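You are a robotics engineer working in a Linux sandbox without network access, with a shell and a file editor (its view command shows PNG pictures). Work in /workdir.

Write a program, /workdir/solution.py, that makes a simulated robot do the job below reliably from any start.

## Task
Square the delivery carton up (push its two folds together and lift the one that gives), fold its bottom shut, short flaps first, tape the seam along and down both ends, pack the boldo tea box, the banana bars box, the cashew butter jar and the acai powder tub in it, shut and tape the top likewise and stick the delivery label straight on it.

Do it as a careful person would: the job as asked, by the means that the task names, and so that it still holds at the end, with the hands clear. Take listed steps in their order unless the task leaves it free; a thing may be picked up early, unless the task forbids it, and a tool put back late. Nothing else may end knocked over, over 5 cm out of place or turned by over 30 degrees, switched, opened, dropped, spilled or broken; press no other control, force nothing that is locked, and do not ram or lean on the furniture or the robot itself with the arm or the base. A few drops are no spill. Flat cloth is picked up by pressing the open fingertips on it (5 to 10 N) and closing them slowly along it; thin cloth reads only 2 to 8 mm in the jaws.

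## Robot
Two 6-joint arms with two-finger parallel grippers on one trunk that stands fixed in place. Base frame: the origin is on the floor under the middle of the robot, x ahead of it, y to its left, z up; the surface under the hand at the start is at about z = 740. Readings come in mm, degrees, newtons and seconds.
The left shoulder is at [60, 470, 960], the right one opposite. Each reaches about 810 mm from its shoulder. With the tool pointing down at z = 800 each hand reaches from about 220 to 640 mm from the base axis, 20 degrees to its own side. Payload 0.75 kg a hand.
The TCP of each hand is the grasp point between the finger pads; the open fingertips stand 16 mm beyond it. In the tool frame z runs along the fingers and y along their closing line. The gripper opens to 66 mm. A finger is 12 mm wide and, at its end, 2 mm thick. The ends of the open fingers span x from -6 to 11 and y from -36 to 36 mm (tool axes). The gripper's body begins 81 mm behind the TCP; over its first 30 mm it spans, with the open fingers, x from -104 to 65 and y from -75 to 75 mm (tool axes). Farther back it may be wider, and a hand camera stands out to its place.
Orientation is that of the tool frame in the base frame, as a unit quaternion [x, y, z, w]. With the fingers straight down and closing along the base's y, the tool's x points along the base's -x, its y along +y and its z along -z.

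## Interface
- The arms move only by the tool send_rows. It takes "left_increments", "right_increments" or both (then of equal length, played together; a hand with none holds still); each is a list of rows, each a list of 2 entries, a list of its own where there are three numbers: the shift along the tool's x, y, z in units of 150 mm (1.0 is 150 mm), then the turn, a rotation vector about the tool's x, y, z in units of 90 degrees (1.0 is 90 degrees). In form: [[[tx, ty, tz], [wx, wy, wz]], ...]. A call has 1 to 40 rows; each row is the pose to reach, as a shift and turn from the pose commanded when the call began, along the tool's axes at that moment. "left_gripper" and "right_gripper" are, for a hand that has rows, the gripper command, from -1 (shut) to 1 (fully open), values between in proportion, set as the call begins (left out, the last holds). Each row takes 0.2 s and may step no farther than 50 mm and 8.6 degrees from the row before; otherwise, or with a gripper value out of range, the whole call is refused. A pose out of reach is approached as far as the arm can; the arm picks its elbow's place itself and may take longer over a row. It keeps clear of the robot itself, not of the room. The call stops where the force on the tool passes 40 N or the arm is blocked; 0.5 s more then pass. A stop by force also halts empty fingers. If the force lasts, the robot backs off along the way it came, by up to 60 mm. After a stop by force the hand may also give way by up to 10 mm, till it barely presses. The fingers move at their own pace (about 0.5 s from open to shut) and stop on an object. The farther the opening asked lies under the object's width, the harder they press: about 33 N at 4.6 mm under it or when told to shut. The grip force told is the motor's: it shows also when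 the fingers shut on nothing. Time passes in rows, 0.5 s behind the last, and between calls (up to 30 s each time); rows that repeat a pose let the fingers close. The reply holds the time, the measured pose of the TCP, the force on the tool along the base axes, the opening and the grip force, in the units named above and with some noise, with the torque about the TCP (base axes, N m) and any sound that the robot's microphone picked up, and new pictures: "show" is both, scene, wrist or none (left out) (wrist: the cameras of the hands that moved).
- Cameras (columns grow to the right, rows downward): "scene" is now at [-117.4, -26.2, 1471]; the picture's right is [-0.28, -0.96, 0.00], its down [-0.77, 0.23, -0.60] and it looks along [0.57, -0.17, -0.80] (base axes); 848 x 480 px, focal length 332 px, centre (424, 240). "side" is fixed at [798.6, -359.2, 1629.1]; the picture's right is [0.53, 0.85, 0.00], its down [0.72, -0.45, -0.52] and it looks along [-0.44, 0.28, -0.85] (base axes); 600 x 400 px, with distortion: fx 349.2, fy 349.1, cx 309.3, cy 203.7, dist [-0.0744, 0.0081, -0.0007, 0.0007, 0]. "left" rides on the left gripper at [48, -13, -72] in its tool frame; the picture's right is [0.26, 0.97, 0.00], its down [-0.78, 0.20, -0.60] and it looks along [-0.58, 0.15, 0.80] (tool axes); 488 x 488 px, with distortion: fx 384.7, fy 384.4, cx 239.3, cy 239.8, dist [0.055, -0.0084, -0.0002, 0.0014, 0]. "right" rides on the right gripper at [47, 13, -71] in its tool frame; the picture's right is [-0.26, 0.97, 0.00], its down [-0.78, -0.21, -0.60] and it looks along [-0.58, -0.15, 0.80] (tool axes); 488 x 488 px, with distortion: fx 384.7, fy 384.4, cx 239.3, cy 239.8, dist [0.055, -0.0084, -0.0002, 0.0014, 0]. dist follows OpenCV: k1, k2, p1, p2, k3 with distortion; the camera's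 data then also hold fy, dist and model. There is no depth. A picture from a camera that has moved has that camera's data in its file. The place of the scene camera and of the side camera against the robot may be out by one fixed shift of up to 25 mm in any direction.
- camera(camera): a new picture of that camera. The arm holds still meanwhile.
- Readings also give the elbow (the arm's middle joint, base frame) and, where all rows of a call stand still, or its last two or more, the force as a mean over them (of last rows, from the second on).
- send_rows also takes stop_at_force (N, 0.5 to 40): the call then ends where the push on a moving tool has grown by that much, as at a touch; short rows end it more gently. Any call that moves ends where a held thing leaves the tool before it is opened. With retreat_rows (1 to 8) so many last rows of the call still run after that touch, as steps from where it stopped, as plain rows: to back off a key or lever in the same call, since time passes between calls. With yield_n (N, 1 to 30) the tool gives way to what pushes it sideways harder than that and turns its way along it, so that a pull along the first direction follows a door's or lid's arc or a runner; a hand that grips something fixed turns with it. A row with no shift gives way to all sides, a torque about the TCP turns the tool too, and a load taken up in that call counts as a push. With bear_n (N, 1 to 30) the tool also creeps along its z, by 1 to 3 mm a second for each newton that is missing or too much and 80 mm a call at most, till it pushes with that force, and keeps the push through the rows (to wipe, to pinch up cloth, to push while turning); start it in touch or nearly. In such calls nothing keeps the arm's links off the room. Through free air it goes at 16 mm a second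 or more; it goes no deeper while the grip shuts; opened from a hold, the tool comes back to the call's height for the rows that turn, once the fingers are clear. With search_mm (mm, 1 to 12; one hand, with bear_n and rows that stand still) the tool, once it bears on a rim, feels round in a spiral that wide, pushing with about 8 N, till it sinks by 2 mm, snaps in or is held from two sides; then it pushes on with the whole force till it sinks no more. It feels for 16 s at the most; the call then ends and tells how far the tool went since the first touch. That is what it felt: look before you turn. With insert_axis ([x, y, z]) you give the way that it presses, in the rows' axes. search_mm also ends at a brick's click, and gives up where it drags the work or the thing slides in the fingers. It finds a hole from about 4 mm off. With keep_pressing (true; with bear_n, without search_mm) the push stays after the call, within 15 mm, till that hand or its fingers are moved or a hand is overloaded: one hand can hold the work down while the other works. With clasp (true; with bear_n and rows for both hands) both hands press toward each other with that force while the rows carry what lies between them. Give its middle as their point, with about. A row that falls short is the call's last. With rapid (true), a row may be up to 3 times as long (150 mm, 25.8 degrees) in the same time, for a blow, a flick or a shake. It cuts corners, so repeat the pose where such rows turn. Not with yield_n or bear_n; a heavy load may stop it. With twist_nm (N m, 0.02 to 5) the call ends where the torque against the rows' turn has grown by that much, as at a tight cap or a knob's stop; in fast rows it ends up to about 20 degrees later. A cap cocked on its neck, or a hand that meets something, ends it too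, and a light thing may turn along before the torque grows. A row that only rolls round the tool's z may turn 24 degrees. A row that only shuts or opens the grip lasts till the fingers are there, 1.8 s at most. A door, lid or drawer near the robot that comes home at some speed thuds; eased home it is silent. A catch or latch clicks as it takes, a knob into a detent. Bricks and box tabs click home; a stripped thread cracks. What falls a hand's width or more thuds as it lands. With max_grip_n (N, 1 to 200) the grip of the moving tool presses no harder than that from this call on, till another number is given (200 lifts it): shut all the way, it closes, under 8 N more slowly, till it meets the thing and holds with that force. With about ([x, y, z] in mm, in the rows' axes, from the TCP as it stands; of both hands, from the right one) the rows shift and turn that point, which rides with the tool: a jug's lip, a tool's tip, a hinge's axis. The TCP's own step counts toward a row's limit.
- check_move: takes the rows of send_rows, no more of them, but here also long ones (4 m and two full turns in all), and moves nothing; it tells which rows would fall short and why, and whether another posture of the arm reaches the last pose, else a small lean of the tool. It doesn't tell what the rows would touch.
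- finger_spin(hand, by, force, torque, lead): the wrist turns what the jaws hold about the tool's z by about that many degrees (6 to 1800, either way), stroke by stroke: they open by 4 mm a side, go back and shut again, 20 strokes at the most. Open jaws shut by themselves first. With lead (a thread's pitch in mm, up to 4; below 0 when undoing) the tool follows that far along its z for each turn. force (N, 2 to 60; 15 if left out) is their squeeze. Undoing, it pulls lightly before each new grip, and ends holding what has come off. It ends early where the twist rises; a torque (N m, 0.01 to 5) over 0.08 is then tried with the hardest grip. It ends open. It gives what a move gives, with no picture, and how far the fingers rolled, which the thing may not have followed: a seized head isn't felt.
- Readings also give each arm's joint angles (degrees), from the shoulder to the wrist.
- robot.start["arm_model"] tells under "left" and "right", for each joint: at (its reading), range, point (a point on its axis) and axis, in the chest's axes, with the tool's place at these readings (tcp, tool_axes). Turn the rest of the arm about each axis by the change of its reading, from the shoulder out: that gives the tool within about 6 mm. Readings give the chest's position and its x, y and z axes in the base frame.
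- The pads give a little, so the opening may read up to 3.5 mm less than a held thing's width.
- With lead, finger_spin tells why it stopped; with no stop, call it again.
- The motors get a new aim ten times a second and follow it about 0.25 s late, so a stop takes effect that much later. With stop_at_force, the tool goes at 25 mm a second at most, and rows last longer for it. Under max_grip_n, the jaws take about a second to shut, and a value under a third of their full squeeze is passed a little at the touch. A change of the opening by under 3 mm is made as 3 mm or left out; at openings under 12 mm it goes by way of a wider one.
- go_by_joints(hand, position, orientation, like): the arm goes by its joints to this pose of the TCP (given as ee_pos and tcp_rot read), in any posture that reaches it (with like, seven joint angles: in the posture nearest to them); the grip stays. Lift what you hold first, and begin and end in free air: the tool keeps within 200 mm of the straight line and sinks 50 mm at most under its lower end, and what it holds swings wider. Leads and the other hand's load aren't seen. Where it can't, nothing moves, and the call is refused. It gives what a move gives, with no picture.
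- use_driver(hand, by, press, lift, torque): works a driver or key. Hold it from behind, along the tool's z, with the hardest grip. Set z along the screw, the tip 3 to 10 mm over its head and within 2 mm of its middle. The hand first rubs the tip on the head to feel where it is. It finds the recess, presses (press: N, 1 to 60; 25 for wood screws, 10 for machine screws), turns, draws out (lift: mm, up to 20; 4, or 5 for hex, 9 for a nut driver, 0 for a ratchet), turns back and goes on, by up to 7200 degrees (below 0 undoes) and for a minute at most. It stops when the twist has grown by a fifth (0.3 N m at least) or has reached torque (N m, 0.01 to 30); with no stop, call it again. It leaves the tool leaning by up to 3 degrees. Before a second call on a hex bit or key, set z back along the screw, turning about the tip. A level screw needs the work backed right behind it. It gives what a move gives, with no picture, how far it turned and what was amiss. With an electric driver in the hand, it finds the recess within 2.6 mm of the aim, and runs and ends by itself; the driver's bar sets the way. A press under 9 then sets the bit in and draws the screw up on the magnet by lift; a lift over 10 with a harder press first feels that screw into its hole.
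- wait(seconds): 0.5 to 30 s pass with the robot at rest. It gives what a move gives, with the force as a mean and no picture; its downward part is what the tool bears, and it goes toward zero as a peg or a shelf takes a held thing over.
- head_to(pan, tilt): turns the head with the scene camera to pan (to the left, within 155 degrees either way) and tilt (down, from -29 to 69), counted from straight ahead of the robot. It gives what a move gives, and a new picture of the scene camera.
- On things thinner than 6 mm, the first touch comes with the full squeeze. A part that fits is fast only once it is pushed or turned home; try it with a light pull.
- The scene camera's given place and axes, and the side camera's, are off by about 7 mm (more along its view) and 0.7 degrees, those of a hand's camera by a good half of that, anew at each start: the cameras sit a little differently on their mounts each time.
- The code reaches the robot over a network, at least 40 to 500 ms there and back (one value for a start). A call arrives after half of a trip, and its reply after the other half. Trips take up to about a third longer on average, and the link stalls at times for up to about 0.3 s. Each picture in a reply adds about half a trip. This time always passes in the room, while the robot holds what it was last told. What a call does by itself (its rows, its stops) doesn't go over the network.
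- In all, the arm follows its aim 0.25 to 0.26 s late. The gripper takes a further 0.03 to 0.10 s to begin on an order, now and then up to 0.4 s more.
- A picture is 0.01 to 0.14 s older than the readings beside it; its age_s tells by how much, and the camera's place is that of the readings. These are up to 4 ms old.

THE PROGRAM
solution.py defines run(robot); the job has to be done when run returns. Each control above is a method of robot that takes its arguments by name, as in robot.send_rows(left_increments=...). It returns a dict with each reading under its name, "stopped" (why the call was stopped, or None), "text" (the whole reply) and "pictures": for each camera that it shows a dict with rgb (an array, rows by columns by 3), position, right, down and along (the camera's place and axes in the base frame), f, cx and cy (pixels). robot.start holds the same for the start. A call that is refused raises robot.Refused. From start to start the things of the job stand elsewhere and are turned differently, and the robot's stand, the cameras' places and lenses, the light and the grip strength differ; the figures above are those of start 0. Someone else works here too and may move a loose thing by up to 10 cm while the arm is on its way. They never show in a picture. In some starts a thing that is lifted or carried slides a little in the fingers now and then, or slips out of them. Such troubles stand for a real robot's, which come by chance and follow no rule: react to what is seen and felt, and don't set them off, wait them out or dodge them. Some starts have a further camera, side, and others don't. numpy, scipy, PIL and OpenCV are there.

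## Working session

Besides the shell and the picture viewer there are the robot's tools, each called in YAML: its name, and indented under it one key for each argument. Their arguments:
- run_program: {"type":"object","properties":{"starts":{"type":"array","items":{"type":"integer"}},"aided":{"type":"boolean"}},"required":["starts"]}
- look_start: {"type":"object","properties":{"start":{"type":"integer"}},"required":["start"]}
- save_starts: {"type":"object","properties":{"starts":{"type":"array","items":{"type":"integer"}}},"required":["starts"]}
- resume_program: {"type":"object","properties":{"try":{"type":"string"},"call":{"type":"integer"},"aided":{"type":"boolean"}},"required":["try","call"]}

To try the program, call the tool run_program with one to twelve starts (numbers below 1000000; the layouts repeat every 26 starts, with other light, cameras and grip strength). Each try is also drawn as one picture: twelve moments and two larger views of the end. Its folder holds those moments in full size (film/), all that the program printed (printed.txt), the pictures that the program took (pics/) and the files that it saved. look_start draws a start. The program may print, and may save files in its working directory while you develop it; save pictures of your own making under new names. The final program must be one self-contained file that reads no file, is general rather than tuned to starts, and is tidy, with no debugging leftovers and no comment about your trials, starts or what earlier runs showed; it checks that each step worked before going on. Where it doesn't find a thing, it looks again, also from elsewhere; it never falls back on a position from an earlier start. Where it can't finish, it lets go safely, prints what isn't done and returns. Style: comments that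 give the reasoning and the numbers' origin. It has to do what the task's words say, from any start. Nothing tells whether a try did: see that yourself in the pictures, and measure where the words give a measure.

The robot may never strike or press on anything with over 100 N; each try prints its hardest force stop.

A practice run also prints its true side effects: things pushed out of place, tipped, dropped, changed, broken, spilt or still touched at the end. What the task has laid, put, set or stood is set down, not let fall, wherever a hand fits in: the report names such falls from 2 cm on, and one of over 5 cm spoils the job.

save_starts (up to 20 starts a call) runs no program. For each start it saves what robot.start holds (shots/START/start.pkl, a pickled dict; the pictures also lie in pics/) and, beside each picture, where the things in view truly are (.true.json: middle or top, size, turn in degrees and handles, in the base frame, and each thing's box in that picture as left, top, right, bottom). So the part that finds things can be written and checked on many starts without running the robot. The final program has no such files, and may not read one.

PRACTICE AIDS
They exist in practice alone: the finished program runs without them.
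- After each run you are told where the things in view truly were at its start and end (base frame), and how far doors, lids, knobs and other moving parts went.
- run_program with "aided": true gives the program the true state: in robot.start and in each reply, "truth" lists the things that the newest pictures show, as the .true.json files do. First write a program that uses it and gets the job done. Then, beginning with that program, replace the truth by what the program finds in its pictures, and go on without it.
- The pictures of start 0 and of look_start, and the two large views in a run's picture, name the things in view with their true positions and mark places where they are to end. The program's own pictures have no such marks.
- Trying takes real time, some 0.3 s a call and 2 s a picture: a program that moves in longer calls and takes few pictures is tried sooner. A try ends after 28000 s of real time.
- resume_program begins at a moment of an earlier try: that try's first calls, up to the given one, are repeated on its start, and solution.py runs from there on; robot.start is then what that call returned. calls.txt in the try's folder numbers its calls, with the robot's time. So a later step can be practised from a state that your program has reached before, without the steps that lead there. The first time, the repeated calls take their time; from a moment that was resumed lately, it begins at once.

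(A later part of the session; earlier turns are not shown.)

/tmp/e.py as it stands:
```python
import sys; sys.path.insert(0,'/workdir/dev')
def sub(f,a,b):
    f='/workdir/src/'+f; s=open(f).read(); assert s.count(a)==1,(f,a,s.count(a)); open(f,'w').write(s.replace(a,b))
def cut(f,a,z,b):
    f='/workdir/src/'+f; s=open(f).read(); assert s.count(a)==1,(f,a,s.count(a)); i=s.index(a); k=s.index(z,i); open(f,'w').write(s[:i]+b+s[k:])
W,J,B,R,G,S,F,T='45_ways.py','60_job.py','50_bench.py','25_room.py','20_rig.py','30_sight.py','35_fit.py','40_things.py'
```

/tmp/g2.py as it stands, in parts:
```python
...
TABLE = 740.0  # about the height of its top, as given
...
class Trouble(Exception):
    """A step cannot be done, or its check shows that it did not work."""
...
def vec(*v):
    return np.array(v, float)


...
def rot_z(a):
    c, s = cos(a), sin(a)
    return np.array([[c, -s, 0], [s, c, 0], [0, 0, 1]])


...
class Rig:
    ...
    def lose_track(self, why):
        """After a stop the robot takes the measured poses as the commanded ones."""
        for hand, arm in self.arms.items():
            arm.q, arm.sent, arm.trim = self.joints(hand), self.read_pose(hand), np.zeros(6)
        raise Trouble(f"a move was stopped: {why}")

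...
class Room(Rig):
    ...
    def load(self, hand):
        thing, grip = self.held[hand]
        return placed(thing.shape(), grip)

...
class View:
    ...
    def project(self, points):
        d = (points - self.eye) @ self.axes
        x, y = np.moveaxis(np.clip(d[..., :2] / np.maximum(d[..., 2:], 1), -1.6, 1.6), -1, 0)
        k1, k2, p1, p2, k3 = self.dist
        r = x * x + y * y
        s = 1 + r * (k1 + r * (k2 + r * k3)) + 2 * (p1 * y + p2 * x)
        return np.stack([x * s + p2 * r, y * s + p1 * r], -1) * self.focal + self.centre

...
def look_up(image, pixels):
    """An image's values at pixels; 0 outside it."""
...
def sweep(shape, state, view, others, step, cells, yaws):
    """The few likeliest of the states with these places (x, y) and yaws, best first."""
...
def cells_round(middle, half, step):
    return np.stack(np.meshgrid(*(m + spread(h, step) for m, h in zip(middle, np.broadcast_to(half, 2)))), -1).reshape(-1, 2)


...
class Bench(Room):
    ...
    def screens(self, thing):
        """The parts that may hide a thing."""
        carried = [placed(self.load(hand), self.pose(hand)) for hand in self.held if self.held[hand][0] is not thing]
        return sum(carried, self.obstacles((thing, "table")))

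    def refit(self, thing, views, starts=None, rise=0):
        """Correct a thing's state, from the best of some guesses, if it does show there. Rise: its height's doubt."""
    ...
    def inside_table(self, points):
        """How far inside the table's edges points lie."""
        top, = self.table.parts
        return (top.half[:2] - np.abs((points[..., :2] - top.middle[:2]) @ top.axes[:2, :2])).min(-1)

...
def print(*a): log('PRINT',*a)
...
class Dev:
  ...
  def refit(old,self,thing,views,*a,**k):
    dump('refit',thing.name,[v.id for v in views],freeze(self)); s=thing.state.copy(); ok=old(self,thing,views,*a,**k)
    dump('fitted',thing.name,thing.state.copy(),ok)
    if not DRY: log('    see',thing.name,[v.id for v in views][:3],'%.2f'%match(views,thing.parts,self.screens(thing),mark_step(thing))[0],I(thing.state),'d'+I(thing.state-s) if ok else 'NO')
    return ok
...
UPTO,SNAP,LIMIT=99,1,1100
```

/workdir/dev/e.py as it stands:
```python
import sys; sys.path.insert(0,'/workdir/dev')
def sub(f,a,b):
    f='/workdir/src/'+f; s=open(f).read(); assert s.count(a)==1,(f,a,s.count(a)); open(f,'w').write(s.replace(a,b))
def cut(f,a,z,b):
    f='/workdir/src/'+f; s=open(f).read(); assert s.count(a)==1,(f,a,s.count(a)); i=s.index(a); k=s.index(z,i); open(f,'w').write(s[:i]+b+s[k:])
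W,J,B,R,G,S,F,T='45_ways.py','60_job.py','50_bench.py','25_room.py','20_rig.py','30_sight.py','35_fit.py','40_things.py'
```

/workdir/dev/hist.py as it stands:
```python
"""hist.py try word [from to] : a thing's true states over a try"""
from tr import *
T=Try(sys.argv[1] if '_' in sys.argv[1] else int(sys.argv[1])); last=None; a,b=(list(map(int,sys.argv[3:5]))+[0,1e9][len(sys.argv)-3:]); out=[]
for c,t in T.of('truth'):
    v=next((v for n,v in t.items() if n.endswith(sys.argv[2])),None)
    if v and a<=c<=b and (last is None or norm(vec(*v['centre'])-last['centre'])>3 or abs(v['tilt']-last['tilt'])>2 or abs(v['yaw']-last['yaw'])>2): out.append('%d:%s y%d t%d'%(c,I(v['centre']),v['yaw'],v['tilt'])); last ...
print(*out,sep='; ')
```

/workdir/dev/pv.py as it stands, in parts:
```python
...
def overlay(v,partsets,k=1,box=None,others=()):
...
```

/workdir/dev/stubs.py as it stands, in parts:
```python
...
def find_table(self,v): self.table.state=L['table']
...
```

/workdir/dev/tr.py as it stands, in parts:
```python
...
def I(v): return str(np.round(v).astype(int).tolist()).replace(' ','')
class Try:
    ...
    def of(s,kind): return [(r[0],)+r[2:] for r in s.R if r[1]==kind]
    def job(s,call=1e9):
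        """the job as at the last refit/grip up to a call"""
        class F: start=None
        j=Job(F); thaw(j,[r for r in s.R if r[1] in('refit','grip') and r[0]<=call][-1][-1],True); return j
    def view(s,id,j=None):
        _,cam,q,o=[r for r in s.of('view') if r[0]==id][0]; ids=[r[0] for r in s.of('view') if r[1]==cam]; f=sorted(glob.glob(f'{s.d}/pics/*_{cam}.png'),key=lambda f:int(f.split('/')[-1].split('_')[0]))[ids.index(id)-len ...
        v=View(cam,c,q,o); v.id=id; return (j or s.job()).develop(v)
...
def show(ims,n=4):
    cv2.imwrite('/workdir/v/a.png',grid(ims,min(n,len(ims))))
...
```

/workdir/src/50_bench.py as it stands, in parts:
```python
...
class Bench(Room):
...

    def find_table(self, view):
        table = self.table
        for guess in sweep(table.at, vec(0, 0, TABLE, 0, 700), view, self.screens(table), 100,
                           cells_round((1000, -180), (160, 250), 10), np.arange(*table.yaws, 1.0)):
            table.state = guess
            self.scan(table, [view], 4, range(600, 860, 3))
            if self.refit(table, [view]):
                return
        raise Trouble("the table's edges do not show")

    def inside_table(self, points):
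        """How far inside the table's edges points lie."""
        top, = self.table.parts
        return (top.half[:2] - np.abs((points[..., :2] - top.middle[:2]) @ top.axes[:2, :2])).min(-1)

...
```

```bash
cd /workdir
W=210 N=6 ./sm 087 | sed 's/a move was stopped: //; s/; the commanded pose is now the measured one//' | cut -c1-210; cd dev; python3 hist.py 29 "tea box"; python3 hist.py 45 "tea box"
```

```text
--- 087_start26: 0 1 1 2 3 4 5 6 7 8 9 10 11 12  END #651 t1455 real 2961
1 #100   stopped in row 2 (right hand): the force on the tool passed its limit at 40 N (the readings are from after the stop) < lose_track < play 
--- 087_start27: 0 1 2 3 4 5 6 6 7 8 9 10 11 12  END #675 t1226 real 2693
6 #352   the boldo tea box has been moved < confirm < reach < take < pack:2379
--- 087_start29: 0 1 2 3 4 5 6 6 6 6 6 6 6  END #488 t963 real 1945
6 #351   not to be found: boldo tea box < find < shift < bring < pack:2376
6 #351   the boldo tea box does not show < confirm < reach < take < pack:2379
6 #351   the boldo tea box does not show < confirm < reach < take < pack:2379
6 #351   the boldo tea box does not show < confirm < reach < take < pack:2379
6 #351   the boldo tea box does not show < confirm < reach < take < pack:2379
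6 #351   the boldo tea box does not show < confirm < reach < take < pack:2379
--- 087_start30: 0 1 1 2 3 4 5 6 7 8 9 10 11 12  END #684 t1306 real 2809
1 #142   stopped in row 2 (right hand): the force on the tool passed its limit at 40 N (the readings are from after the stop) < lose_track < play 
--- 087_start32: 0 1 2 3 4 5 6 7 8 9 10 11 12  END #647 t1148 real 2522
--- 087_start33: 0 1 1 2 3 4 5 6 7 8 9 10 11 12  END #660 t1251 real 2685
1 #68   the banana bars box has been moved < confirm < reach < take < shift < aside < <genexpr> < make_room < drag < square:2012
--- 087_start34: 0 1 2 3 4 5 6 7 8 9 10 11 12  END #628 t1175 real 2608
--- 087_start36: 0 1 2 3 4 5 6 7 8 9 10 10 10 10 10 10 10 11 12  END #777 t1358 real 2946
10 #489   the left hand has no room or reach for its next move < choose < choose < fold_short_flaps < shut:2152
10 #519   the left hand has no room or reach for its next move < choose < choose < fold_short_flaps < shut:2152
10 #541   the left hand has no room or reach for its next move < choose < choose < fold_short_flaps < shut:2152
10 #568   the left hand has no room or reach for its next move < choose < choose < fold_short_flaps < shut:2152
10 #594   the left hand has no room or reach for its next move < choose < choose < fold_short_flaps < shut:2152
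10 #620   the left hand has no room or reach for its next move < choose < choose < fold_short_flaps < shut:2152
--- 087_start38: 0 1 1 2 3 4 5 6 7 8 8 9 10 11 12  END #661 t1461 real 3012
1    the banana bars box has been moved < confirm < reach < take < shift < aside < <genexpr> < make_room < drag < square:2012
8 #422   stopped in row 7 (right hand): the held thing left the tool < lose_track < play < travel < reach < pack:2381
--- 087_start39: 0 1 2 3 4 5 6 7 8 9 10 11 12  END #659 t1174 real 2545
--- 087_start45: 0 1 2 3 4 4 5 6 6 6 6 6 6 6  END #296 t605 real 1515
4 #223   stopped in row 5 (right hand): the held thing left the tool < lose_track < play < move < do < do < set_down < put_gun_back < tape:2331
6 #287   the left hand has no room or reach for its next move < choose < choose < plan < pack:2377
6 #287   the left hand has no room or reach for its next move < choose < choose < plan < pack:2377
6 #287   the left hand has no room or reach for its next move < choose < choose < plan < pack:2377
6 #287   the left hand has no room or reach for its next move < choose < choose < plan < pack:2377
6 #287   the left hand has no room or reach for its next move < choose < choose < plan < pack:2377
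--- 087_start46: 0 1 2 3 4 5 6 6 7 8 9 10 11 12  END #615 t1320 real 2805
6 #262   the boldo tea box has been moved < confirm < reach < take < shift < bring < pack:2376
1:[349,46,770] y-91 t0; 66:[350,46,818] y-91 t0; 67:[528,211,1002] y-15 t36; 68:[544,281,980] y-4 t27; 69:[421,356,805] y8 t0; 71:[422,352,807] y8 t0; 72:[418,354,770] y8 t0; 343:[418,355,815] y8 t0; 344:[433,24,857] y-78 t41; 345:[372,26,815] y-90 t27; 346:[265,-127,805] y-95 t1; 347:[271,-127,807] y-94 t1; 349:[270,-128,770] y-94 t0; 350:[264,-129,769] y-94 t10; 351:[174,-134,212] y-64 t104; 352:[296,-54,25] y-106 t90
1:[394,66,770] y-109 t0; 65:[395,65,819] y-109 t0; 66:[470,257,901] y-34 t18; 67:[495,330,899] y-23 t19; 68:[419,429,806] y19 t0; 69:[418,430,770] y19 t0; 280:[417,431,814] y19 t0; 281:[577,186,1098] y-42 t37; 282:[533,127,1083] y-57 t29; 283:[271,-130,810] y-95 t0; 285:[275,-134,776] y-95 t1; 286:[273,-135,766] y-96 t12; 287:[246,-125,54] y-39 t100; 288:[243,-133,50] y-29 t90
```

```bash
cd /workdir/dev; cat > c5.py <<'EOF'
from tr import *
ims=[]
for d in sorted(glob.glob('/workdir/runs/08[57]_start*'),key=lambda d:int(d.split('start')[1])%26):
    T=Try(d); c=pickle.load(open(d+'/ck1.pkl','rb'))[1]; j=T.job(c); s=j.table.state; n=int(d.split('start')[1])
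    edge=lambda y:next(x for x in range(100,500) if j.inside_table(vec(x,y))>0)
    print(n%26,n,I(s),'edge',edge(-130),'layout',I(pickle.load(open(f'/workdir/data/layout{n%26}.pkl','rb'))['table']))
    if n in(29,45,26,36):
        c=max(r[0] for r in T.of('view') if r[0]<=c and r[1]=='scene'); ims.append(overlay(T.view(c,j),[j.table.parts],1.5)[150:560,250:1050])
show(ims,2)
EOF
python3 c5.py
```

```text
0 26 [954,-226,740,3,720] edge 228 layout [960,-228,740,3,720]
1 27 [957,-375,740,-13,746] edge 249 layout [960,-300,740,-8,720]
2 2 [984,-6,740,13,706] edge 289 layout [1022,7,740,13,745]
3 29 [1004,-225,740,3,808] edge 192 layout [899,-217,740,4,618]
4 30 [916,-306,740,-6,719] edge 212 layout [849,-293,740,-6,657]
5 5 [964,-230,740,1,715] edge 248 layout [977,-225,740,2,732]
6 32 [956,-345,740,-5,744] edge 228 layout [860,-325,740,-3,631]
7 33 [994,-359,740,-3,738] edge 268 layout [972,-360,740,-4,725]
8 34 [1006,-123,740,4,726] edge 279 layout [987,-126,740,4,712]
9 35 [1005,-186,740,-4,720] edge 288 layout [1004,-181,740,-4,720]
10 36 [1044,-241,740,1,703] edge 340 layout [1044,-227,740,1,699]
12 38 [984,-244,740,0,730] edge 255 layout [986,-242,740,-1,732]
13 39 [944,-386,740,-7,715] edge 256 layout [955,-393,740,-7,724]
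15 41 [964,-234,740,0,717] edge 247 layout [909,-234,740,0,663]
16 16 [945,-141,740,3,714] edge 231 layout [972,-133,740,3,741]
17 17 [944,-276,740,-3,729] edge 222 layout [941,-287,740,-4,734]
18 18 [904,-327,740,-8,717] edge 208 layout [897,-324,740,-8,718]
19 45 [1015,-146,740,1,801] edge 214 layout [992,-138,740,2,700]
20 46 [1055,-64,740,4,705] edge 353 layout [1046,-35,740,7,704]
21 21 [985,-244,740,1,732] edge 253 layout [926,-226,740,3,672]
22 22 [922,-432,740,-13,706] edge 270 layout [918,-431,740,-14,700]
23 23 [945,-395,740,-10,714] edge 267 layout [932,-389,740,-10,698]
24 24 [1035,-124,740,8,729] edge 299 layout [1045,-424,740,8,702]
25 25 [983,-218,740,-4,715] edge 274 layout [989,-225,740,-6,723]
```

View /workdir/v/a.png

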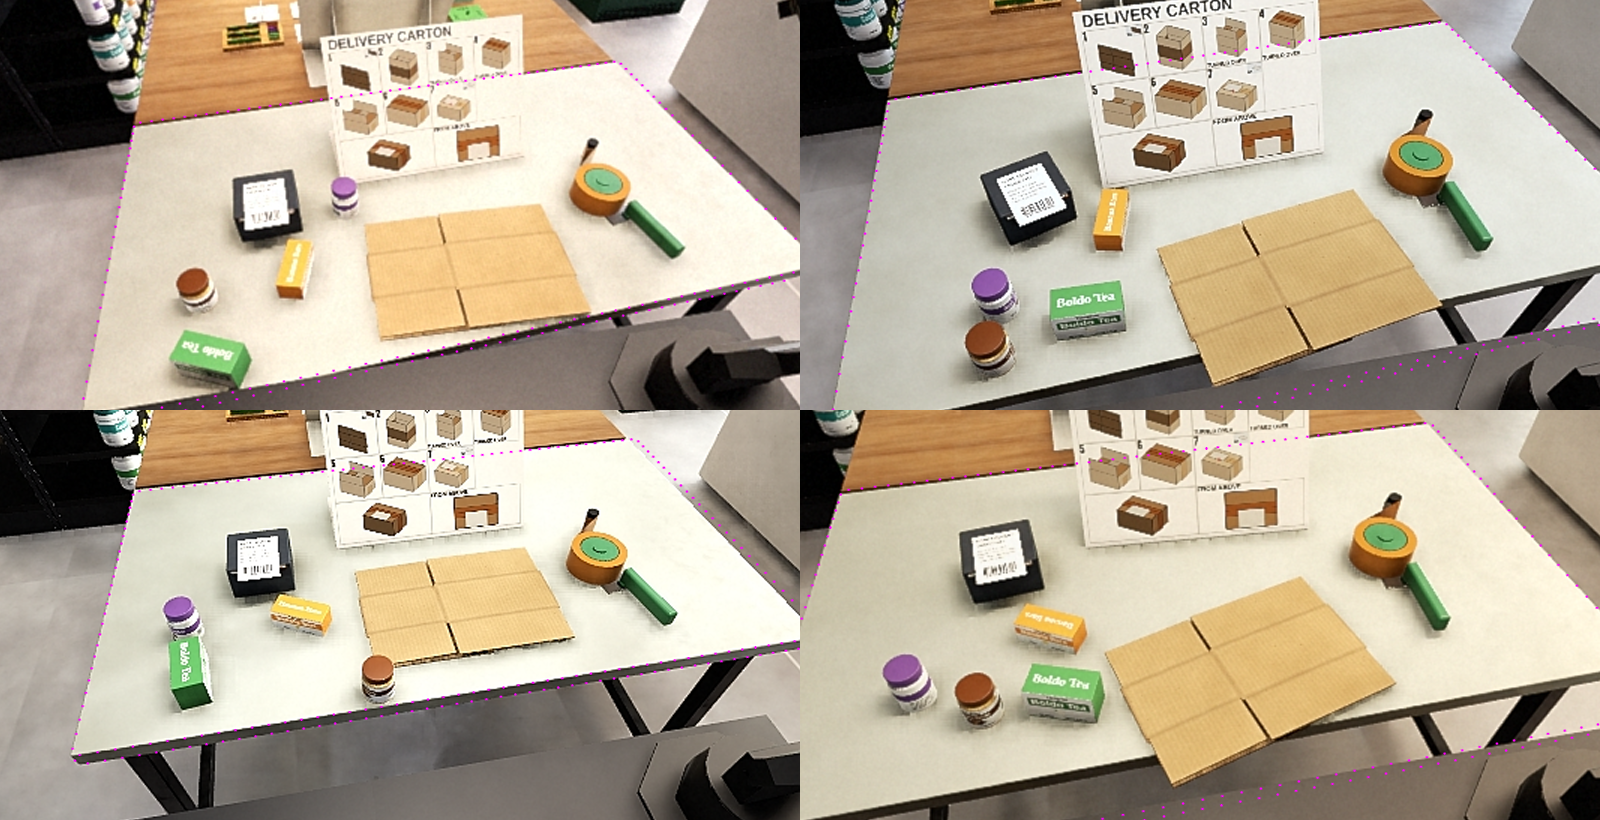

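```bash
cd /workdir/dev; python3 - <<'EOF'
from e import *
cut(B,"    def find_table(self, view):","    def inside_table",'''    def find_table(self, view):
        """Its far edge and its ends give its place; its near edge is where the picture darkens most toward the robot."""
        table, depths = self.table, np.arange(620, 820, 2)
        for guess in sweep(table.at, vec(0, 0, TABLE, 0, 720), view, self.screens(table), 100,
                           cells_round((1000, -180), (160, 280), 10), np.arange(*table.yaws, 1.0)):
            lines = guess[:3] + (np.linspace(-600 * Y, 600 * Y, 80) - depths[:, None, None] * X) @ rot_z(guess[3]).T
            bright = look_up(view.tones, view.project(lines))[..., 0]
            drops = np.clip(bright[:-6] - bright[6:], -1, 1).mean(1)
            table.state = np.r_[guess[:4], depths[3 + drops.argmax()]]
            if self.refit(table, [view]):
                return
        raise Trouble("the table's edges do not show")

''')
EOF
cat > c6.py <<'EOF'
from tr import *
from multiprocessing import Pool
def one(d):
    try: T=Try(d); c=T.of('refit')[0][0]; assert T.cal
    except Exception: return
    j=T.job(c); j.things=[]; j.top=TABLE; v=T.view([r[0] for r in T.of('view') if r[1]=='scene'][0],j); old=T.job().table.state; j.find_table(v); s=j.table.state; n=int(d.split('start')[1])
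    edge=lambda y:next(x for x in range(50,500) if j.inside_table(vec(x,y))>0)
    return n%26,'%s e%d'%(I(s[[0,1,3,4]]),edge(-130))+('!' if np.abs(s-old).max()>12 else '')
R=[r for r in Pool(2).map(one,sorted(glob.glob('/workdir/runs/08[2-7]_start*'))) if r]
for n in range(26): print(n,*[t for k,t in R if k==n])
EOF
OMP_NUM_THREADS=1 python3 c6.py; cd ..; for s in 26 30; do W=200 ./lg $s "== 1 " 200 | grep -B7 -A1 "passed its limit" | head -9; done; W=250 ./lg 36 "== 10 " 60 | grep -B4 -A5 -m1 EXC;  W=200 ./lg 45 "== 4 " 90 | grep -E "grip|EXC|!.*left the|see tape| R m" | cut -c1-100
```

```text
0 [954,-226,3,720] e228
1 [952,-369,-12,737] e251 [953,-368,-12,737] e251
2 [996,14,14,724] e287! [998,11,14,723] e288!
3 [1004,-223,3,726] e273 [1005,-224,3,728] e273!
4 [917,-307,-6,723] e209 [915,-306,-6,718] e212
5 [966,-230,1,717] e248
6 [952,-347,-5,741] e227 [953,-342,-5,739] e230
7 [986,-357,-3,731] e267 [986,-357,-3,732] e267 [995,-359,-3,740] e268
8 [994,-121,4,717] e276 [1004,-123,4,724] e279
9 [1004,-186,-4,720] e287 [1005,-186,-4,720] e288
10 [1065,-323,1,722] e340! [1065,-241,1,724] e340!
11 [1006,-89,4,720] e287
12 [995,-245,-1,742] e254! [985,-245,0,732] e255
13 [955,-389,-7,726] e257 [955,-388,-7,726] e256
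14 [1074,-65,10,735] e340!
15 [975,-233,0,726] e249 [974,-232,0,726] e248 [965,-234,0,718] e247
16 [945,-141,3,714] e231
17 [943,-276,-3,729] e222 [943,-284,-4,735] e218
18 [903,-327,-8,717] e208
19 [1016,-148,2,725] e291 [1016,-147,2,726] e290 [1015,-144,2,724] e291!
20 [1065,-55,5,726] e343 [1065,-56,5,724] e346!
21 [984,-239,1,725] e257
22 [927,-445,-15,721] e264! [933,-445,-14,723] e268!
23 [944,-395,-10,712] e267
24 [1036,-124,8,730] e299
25 [985,-219,-4,716] e274
  #83 t225 down L m[2,-2,2] F[-6,7,5] o66 
  #85 t230 up L m[-1,-1,-1] F[4,-4,-8] o49 
  #91 t242 down L m[3,-2,3] F[-3,3,6] o49 
  #93 t246 up L m[1,-2,2] F[0,0,-6] o66 
    see acai powder tub [95] 0.54 [332,328,737,24] d[-1,0,0,0]
    see carton [99] 0.58 [383,-186,737,-91,2] d[0,1,0,0,0]
  #100 t267 press R m[-5,-2,5] F[-11,-7,33] o0 
  EXC Trouble: a move was stopped: stopped in row 2 (right hand): the force on the tool passed its limit at 40 N < lose_track:358 < play:388 < move:422 < do:714 < do:2540 < drag:1958 < square:2012 < g
  RECOVER
  #129 t280 down L m[0,0,1] F[-7,12,5] o66 
  #131 t284 up L m[-1,2,-2] F[8,-13,-9] o53 
  #135 t290 down L m[2,2,3] F[-5,5,8] o53 
  #137 t294 up L m[-1,2,-1] F[2,-2,-6] o66 
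    see cashew butter jar [139] 0.52 [471,231,737,4] d[-1,0,0,0]
    see carton [141] 0.49 [339,-187,739,-92,2] d[-2,0,0,0,0]
  #142 t305 press R m[-5,-3,4] F[-6,-6,35] o0 
  EXC Trouble: a move was stopped: stopped in row 2 (right hand): the force on the tool passed its limit at 40 N < lose_track:358 < play:388 < move:422 < do:714 < do:2540 < drag:1958 < square:2012 < g
  RECOVER
  #487 t861 press R m[3,-4,0] F[3,4,5] o66 
  #488 t863 hold R m[-3,-3,-5] F[7,13,-2] o66 
  #489 t865 away L m[0,0,3] F[12,-11,-2] o36 
    see carton [490] 0.54 [467,-141,841,-27,87,1,90,0,90] d[0,0,0,0,-3,1,0,0,0]
  EXC Trouble: the left hand has no room or reach for its next move < choose:633 < choose:2552 < fold_short_flaps:2138 < shut:2152 < go:2606
  WHY left ['over', 'pinch', 'turn', 'back', 'away'] 8 reachable of 6 [-3. -3.  2.  2.  2.  2.]
    [ over[50] pinch[54] turn[51,46,41,33,2] back[37,44] away[37]
    {'stand': 2}
  RECOVER
    see leaflet [493] 0.53 [744,-261,733,1] d[0,0,0,0]
    see tape gun [182] 0.65 [526,-523,766,-1,0] d[0,-1,0,0,0]
    see tape gun [182] 0.65 [526,-523,766,-1,0] d[0,0,0,0,0]
    see tape gun [184, 185] 0.58 [527,-524,766,-1,0] d[1,-1,0,0,0]
  #186 t392 over R m[-1,0,-1] F[-12,2,0] o45 
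  #187 t394 down R m[-1,0,0] F[3,0,4] o45 
  #189 t400 up R m[-1,-1,-3] F[2,-2,-12] o22 
    grip [1.4 0.  0.6] [-0.3  0.1  0.4]
  #194 t414 behind R m[1,0,-4] F[2,1,0] o22 
  #196 t416 stick R m[-1,-2,1] F[7,1,-12] o24 
  #197 t418 climb R m[-1,-2,2] F[8,2,-12] o24 
  #198 t419 ease R m[-1,-1,2] F[7,2,-8] o22 
  #199 t422 mount R m[0,-1,0] F[15,9,-7] o22 
  #200 t424 begin R m[1,-2,1] F[9,6,3] o22 
  #203 t433 run R m[1,-3,2] F[6,6,6] o22 
  #204 t435 edge R m[1,-3,2] F[5,6,4] o22 
  #205 t439 dip R m[0,-1,-3] F[0,2,4] o22 
  #212 t451 dismount R m[0,-1,-3] F[-2,1,2] o22 
  #213 t452 touch R m[0,-1,-2] F[-5,2,2] o22 
  #214 t453 lean R m[0,-1,-2] F[-6,2,1] o22 
  #215 t455 upper R m[1,-1,-4] F[-6,1,3] o22 
  #216 t456 lower R m[2,-2,-5] F[-3,-4,4] o22 
  #217 t458 cut0 R m[-2,-2,-1] F[-9,10,-12] o23 
  #218 t460 cut1 R m[5,-2,-4] F[-3,8,-11] o23 
  #219 t461 cut2 R m[0,-2,-7] F[-5,-1,-13] o23 
  #220 t462 cut3 R m[-5,0,-2] F[-5,0,-12] o23 
  #221 t463 cut4 R m[-2,-2,2] F[-3,2,6] o23 
  #222 t465 away R m[-2,-1,-8] F[-3,2,-11] o22 
  ! 230 send_rows ['stopped in row 5 (right hand): the held thing left the tool
  EXC Trouble: a move was stopped: stopped in row 5 (right hand): the held thing left the tool < los
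    see tape gun [234] -0.12 [492,-567,766,5,0] NO
    see tape gun [234] 0.65 [496,-469,766,-23,0] d[4,98,0,-28,0]
  #244 t528 meet L m[0,1,-2] F[-6,10,4] o66 R m[3,-5,1] F[-8,-3,5] o66 
  #256 t546 away L m[8,-1,9] F[12,-13,-10] o66 R m[1,0,1] F[5,0,-10] o66 
  #263 t562 pinch R m[-2,2,-1] F[2,0,3] o36 
  #265 t566 slide R m[0,2,-1] F[10,3,-2] o2 
  #267 t569 away R m[-2,-1,-2] F[1,0,-6] o36 
  EXC Trouble: the left hand has no room or reach for its next move < choose:633 < choose:2552 < pla
```

```bash
cd /workdir; sed -n 1,55p src/45_ways.py; sed -n 92,213p src/45_ways.py; cat dev/tol.py
```

```text
# ---------------------------------------------------------- the hands' ways
# Each function gives the ways in which a hand might do one piece of work, the
# best liked first. The fingers grip only with their pads and their very ends;
# their backs slide. So whatever is pushed is pushed against the other hand or
# down on the table.
def pulled(state, goal, spot):
    """The flat carton's states as a spot on it is pulled to its place at a goal.

    It trails behind that spot roughly as if its weight rested on a ring of radius 90.
    """
    def point(state):
        return state[:3] + rot_z(state[3]) @ spot
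    states, step = [state], (point(goal) - point(state)) / 4
    for _ in range(4):
        lever = rot_z(states[-1][3]) @ (spot - X * SHORT / 2)
        yaw = states[-1][3] + atan2(np.cross(lever, step)[2], lever @ lever + 90 ** 2)
        states.append(np.r_[point(states[-1]) + step - rot_z(yaw) @ spot, yaw, state[4]])
    return states


def pull_ways(states, spot):
    """Upright fingertips, pressed on the flat carton, hold better than the table does."""
    clear = (30 + SHORT * sin(states[0][4])) * Z
    for yaw in (0, 90, -90, 180):
        on = [compose((state[:3], rot_z(state[3])), tip_at(spot + 8 * Z, leaning(Y, 0, yaw))) for state in states]
        yield dict(over=leg(shifted(on[0], clear)), press=leg(on[0], pace=4, push=-15 * Z),
                   slide=leg(*on[1:], push=-15 * Z), away=leg(shifted(on[-1], clear), pace=20))


def flat_left_ways(force):
    """Shut fingertips just above the table, against the flat carton's near fold at the height of its crease."""
    for yaw, flip in options((0, 10, -10, 20, 30), (0, 180)):
        def at(x, z):
            return tip_at(vec(x, 0, z), leaning(rot_z(yaw) @ X, 44, flip))
        yield dict(over=leg(at(-125, 40)), touch=leg(at(-125, 12), at(-125, -1), push=-6 * Z),
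                   level=leg(at(-125, 1), pace=5), meet=leg(at(-112, 1), pace=4),
                   squeeze=leg(push=force * X), start=leg(push=force * X), sink=leg(push=force * X),
                   rise=leg(push=14 * X, pace=18), stand=leg(push=6 * X, pace=18),
                   away=leg(at(-140, 40), at(-200, 130), pace=35))


def flat_right_ways(force, opened):
    """The lower of the fingertips, open by 50, against the far fold at the height of its crease.

    Pushed on that line the carton's middle bulges, and the tip lifts the fold along its arc. Then
    both tips on the upper wall take it past square, to 134 degrees; it springs back to about 90.
    Opened: the angle that the walls have already.
    """
    for lean, tilt, flip in options((42, 38, 48), (0, 6, 10), (0, 180)):
        def at(corner, lean, out=0, up=0):
            R, corner = leaning(-X, lean), max(corner, opened)
            fold = vec(LONG / 2 + 1 + SHORT * cos(corner) + out, 0, 2.3 + SHORT * sin(corner) + up)
            return tip_at(fold + 26 * R[:, 1], R @ rot_z(flip))

        def on(corner, up=0):


def on_flap(side, place, angle, radius, off=0):
    """A point on a flap's outer face, or so far off it; place: where along its crease."""
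    out = rot_z(90 * side) @ X
    crease = out * SHORT / 2 + place * X if side in (LEFT, RIGHT) else out * LONG / 2 + place * Y - BOARD * Z
    return crease + radius * (Z * cos(angle) - out * sin(angle)) + (BOARD + off) * (out * cos(angle) + Z * sin(angle))


def steer_ways(path, side, angle, depth):
    """A pinch, so deep, on a long flap that stands at some angle slides the carton along a path of poses."""
    for lean, along, roll in options((0, 15, 28, -15, 40), (0, -25, -55), (90, -90)):
        def at(pose, out=0, up=0):
            tip = on_flap(side, along, angle, FLAP - depth + out, -BOARD / 2) + up * Z
            return compose(pose, tip_at(tip, rot_x(angle) @ leaning(X, lean, roll)))
        yield dict(over=leg(at(path[0], depth + 20, angle / 4)), pinch=leg(at(path[0], depth + 5), at(path[0]), pace=20),
                   slide=leg(*(at(pose, 0, 3) for pose in path[1:]), pace=12),
                   away=leg(at(path[-1], depth), at(path[-1], depth + 20, angle / 4), pace=30))


def fold_legs(at, side, last):
    """A pad's edge folds a flap; at(angle, radius) gives the poses.

    It creeps toward the crease, so that its friction presses the carton on the table instead of shoving it.
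    """
    inward, stiff = -rot_z(90 * side) @ X, 1.5 if side in (LEFT, RIGHT) else 1
    return dict(near=leg(at(0, 66, 8), pace=15),
                tip=leg(at(0, 66), at(15, 62), at(30, 57), pace=8, push=stiff * (6 * inward - 4 * Z)),
                lean=leg(at(48, 53), at(65, 51), push=stiff * (3.5 * inward - 7 * Z)),
                flat=leg(at(80, 50), at(last, 50), push=stiff * (2 * inward - 8 * Z)))


PUSH_LINE = 18.0  # both short flaps are pushed on this line left of the seam, so that the carton does not turn


def fold_near_ways():
    """Open by 36, the lower finger folds the near flap; the upper one passes over its edge."""
    for yaw, lean, flip in options((4, 10, 18), (48, 54, 42), (0, 180)):
        R = leaning(rot_z(-yaw) @ X, lean)

        def at(*where):
            return tip_at(on_flap(NEAR, PUSH_LINE, *where) + 18 * R[:, 1], R @ rot_z(flip))
        yield dict(over=leg(at(0, 66, 25)), **fold_legs(at, NEAR, 96),
                   away=leg(*(shifted(at(96, 50), by) for by in ((-10, 0, 20), (-75, 0, 50))), pace=25))


def fold_far_ways():
    """Open by 44 and astride the far flap, the outer finger draws it in."""
    for tilt, lean in options((14, 20, 8), (5, 10, 16)):
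        def at(angle, *where):
            R = rot_x(tilt + 16 * cos(angle)) @ leaning(X, lean)
            return tip_at(on_flap(FAR, PUSH_LINE, angle, *where) - 22 * R[:, 1], R)
        yield dict(over=leg(at(0, 100, 18)), **fold_legs(at, FAR, 104), away=leg(at(75, 52), at(50, 52, 45), pace=20))


def hold_shorts_ways():
    """Wide open, one hand keeps both short flaps down, though they end 68 mm apart.

    It leans: the lower finger presses the far flap down, slips off its edge into the gap and
    holds it with its back, while the upper fingertip comes to stand on the near flap.
    """
    for across, tilt in options((-40, -35, -44), (0, -3, 4)):
        def at(along, up, lean=20):
            R = rot_x(tilt) @ leaning(-X, lean)
            return tip_at(vec(along, across, up) + WIDE / 2 * R[:, 1], R @ rot_z(180))
        yield dict(over=leg(at(60, 62, 8)), press=leg(at(62, 34, 12), at(52, 12, 17), at(42, -2), push=-4 * Z),
                   hold=leg(at(31, -3), at(10, -27), pace=8, push=-12 * Z),
                   away=leg(at(20, 5), at(35, 70, 10), pace=25))


def break_left_ways():
    """A fresh crease takes 0.4 N m, and a push that hard would shove the carton; a pinch on the flap's end just turns it."""
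    for slant, flip in options((68, 62, 74), (0, 180)):
        def at(angle, back=0):
            R = rot_x(angle) @ leaning(X, slant, 90 + flip)
            return tip_at(on_flap(LEFT, -82, angle, 56, -BOARD / 2) - back * R[:, 2], R)
        yield dict(over=leg(at(0, 50)), pinch=leg(at(0), pace=15), turn=leg(*map(at, (15, 30, 45, 60, 74)), push=-8 * Z),
                   back=leg(at(55), at(36)), away=leg(at(36, 50), pace=20))


def fold_left_ways():
    """Wide open, the upper finger folds the left flap; the lower one ends beside the wall and backs it."""
    for slant, along, flip in options((42, 48, 35), (-45, -60), (0, 180)):
        R = rot_x(-25) @ leaning(X, slant, 90)

        def at(*where):
            return tip_at(on_flap(LEFT, along, *where) - np.sign(R[2, 1]) * WIDE / 2 * R[:, 1], R @ rot_z(flip))
        yield dict(over=leg(at(30, 62, 25)), down=leg(at(30, 62, 3), at(45, 61, 3), at(60, 59, 3), push=(0, -3, -7)),
                   near=leg(at(75, 56, 3), at(90, 54, 3), push=(0, -1, -24)),
                   tip=leg(push=(0, -8, -24)), lean=leg(push=(0, -4, -24)), flat=leg(push=-20 * Z),
                   away=leg(at(70, 54, 5), at(45, 54, 30), pace=20))


def fold_right_ways():
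    """Open by 36, the lower finger folds the right flap."""
    for lean, yaw, flip in options((42, 48, 35), (0, -10, 10), (0, 180)):
        R = leaning(rot_z(yaw) @ Y, lean)

        def at(*where):
            return tip_at(on_flap(RIGHT, -25, *where) + 18 * R[:, 1], R @ rot_z(flip))
        yield dict(over=leg(at(0, 66, 28)), **fold_legs(at, RIGHT, 90), away=leg(at(70, 50, 3), at(40, 50, 35), pace=20))


def on_top(along, across, up, yaw, lean):
    return tip_at(vec(along, across, BOARD / 2 + 4 + up), leaning(rot_z(-yaw) @ X, lean, 90))


def hold_shut_ways():
    """Wide open, a fingertip on each long flap: pressed so hard, the table's friction bears the gun's push too."""
    for yaw, lean, along in options((15, 25, 5, 33), (52, 58, 45), (-25, -40)):
        yield dict(over=leg(on_top(along, 0, 75, yaw, lean)), near=leg(on_top(along, 0, 58, yaw, lean)),
                   press=leg(on_top(along, 0, 0, yaw, lean), push=-32 * Z),
                   away=leg(on_top(along, 0, 45, yaw, lean), pace=25))


def hold_down_ways():
    """Wide open, near the top's middle and out of the gun's way; an edge would buckle."""
    for across, along, yaw, lean in options((15, 28), (-10, 5, -25), (50, 40, 60, 70), (45, 52, 58, 64)):
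        yield dict(over=leg(on_top(along, across, 30, yaw, lean)),
                   press=leg(on_top(along, across, 0, yaw, lean), push=-28 * Z),
                   away=leg(on_top(along, across, 30, yaw, lean), pace=20))

from tr import *
class F: start=None
def load(n,k):
    j=Job(F); thaw(j,pickle.load(open(f'/tmp/dry/{n}/ck{k}.pkl','rb'))[2],True); j.things=[t for t in j.things if t not in j.berths]; return j
def tape(j):
    c=j.carton; j.plan("left", hold_shut_ways(), c, WIDE, (c, "right")); c.state[4:8]=90; j.things.remove(j.gun); j.held['right']=j.gun,inverse(GUN_GRASP)
    w=j.choose("right", [tape_legs(inverse(GUN_GRASP), c.state[2])], c, 22, (c, "left", "stand"), least=-10); return '%d'%j.judge(w,j.gauge('right',22,(c,'left','stand')))[0]
def over(j):
    def stop(*a): raise KeyError
    j.make_room=stop; j.steer=lambda *a:None
    try: j.turn_over()
    except KeyError: return 'ok'
for n in sys.argv[1:]:
  for k,f in((4,tape),(5,over),(11,tape)):
    o=[]
    for d in [(0,0,0),(30,0,0),(-30,0,0),(0,30,0),(0,-30,0),(0,0,10),(0,0,-10)]:
        j=load(n,k); j.carton.state[[0,1,3]]+=d; o.append(possible(f,j))
    print(n,k,o)
```

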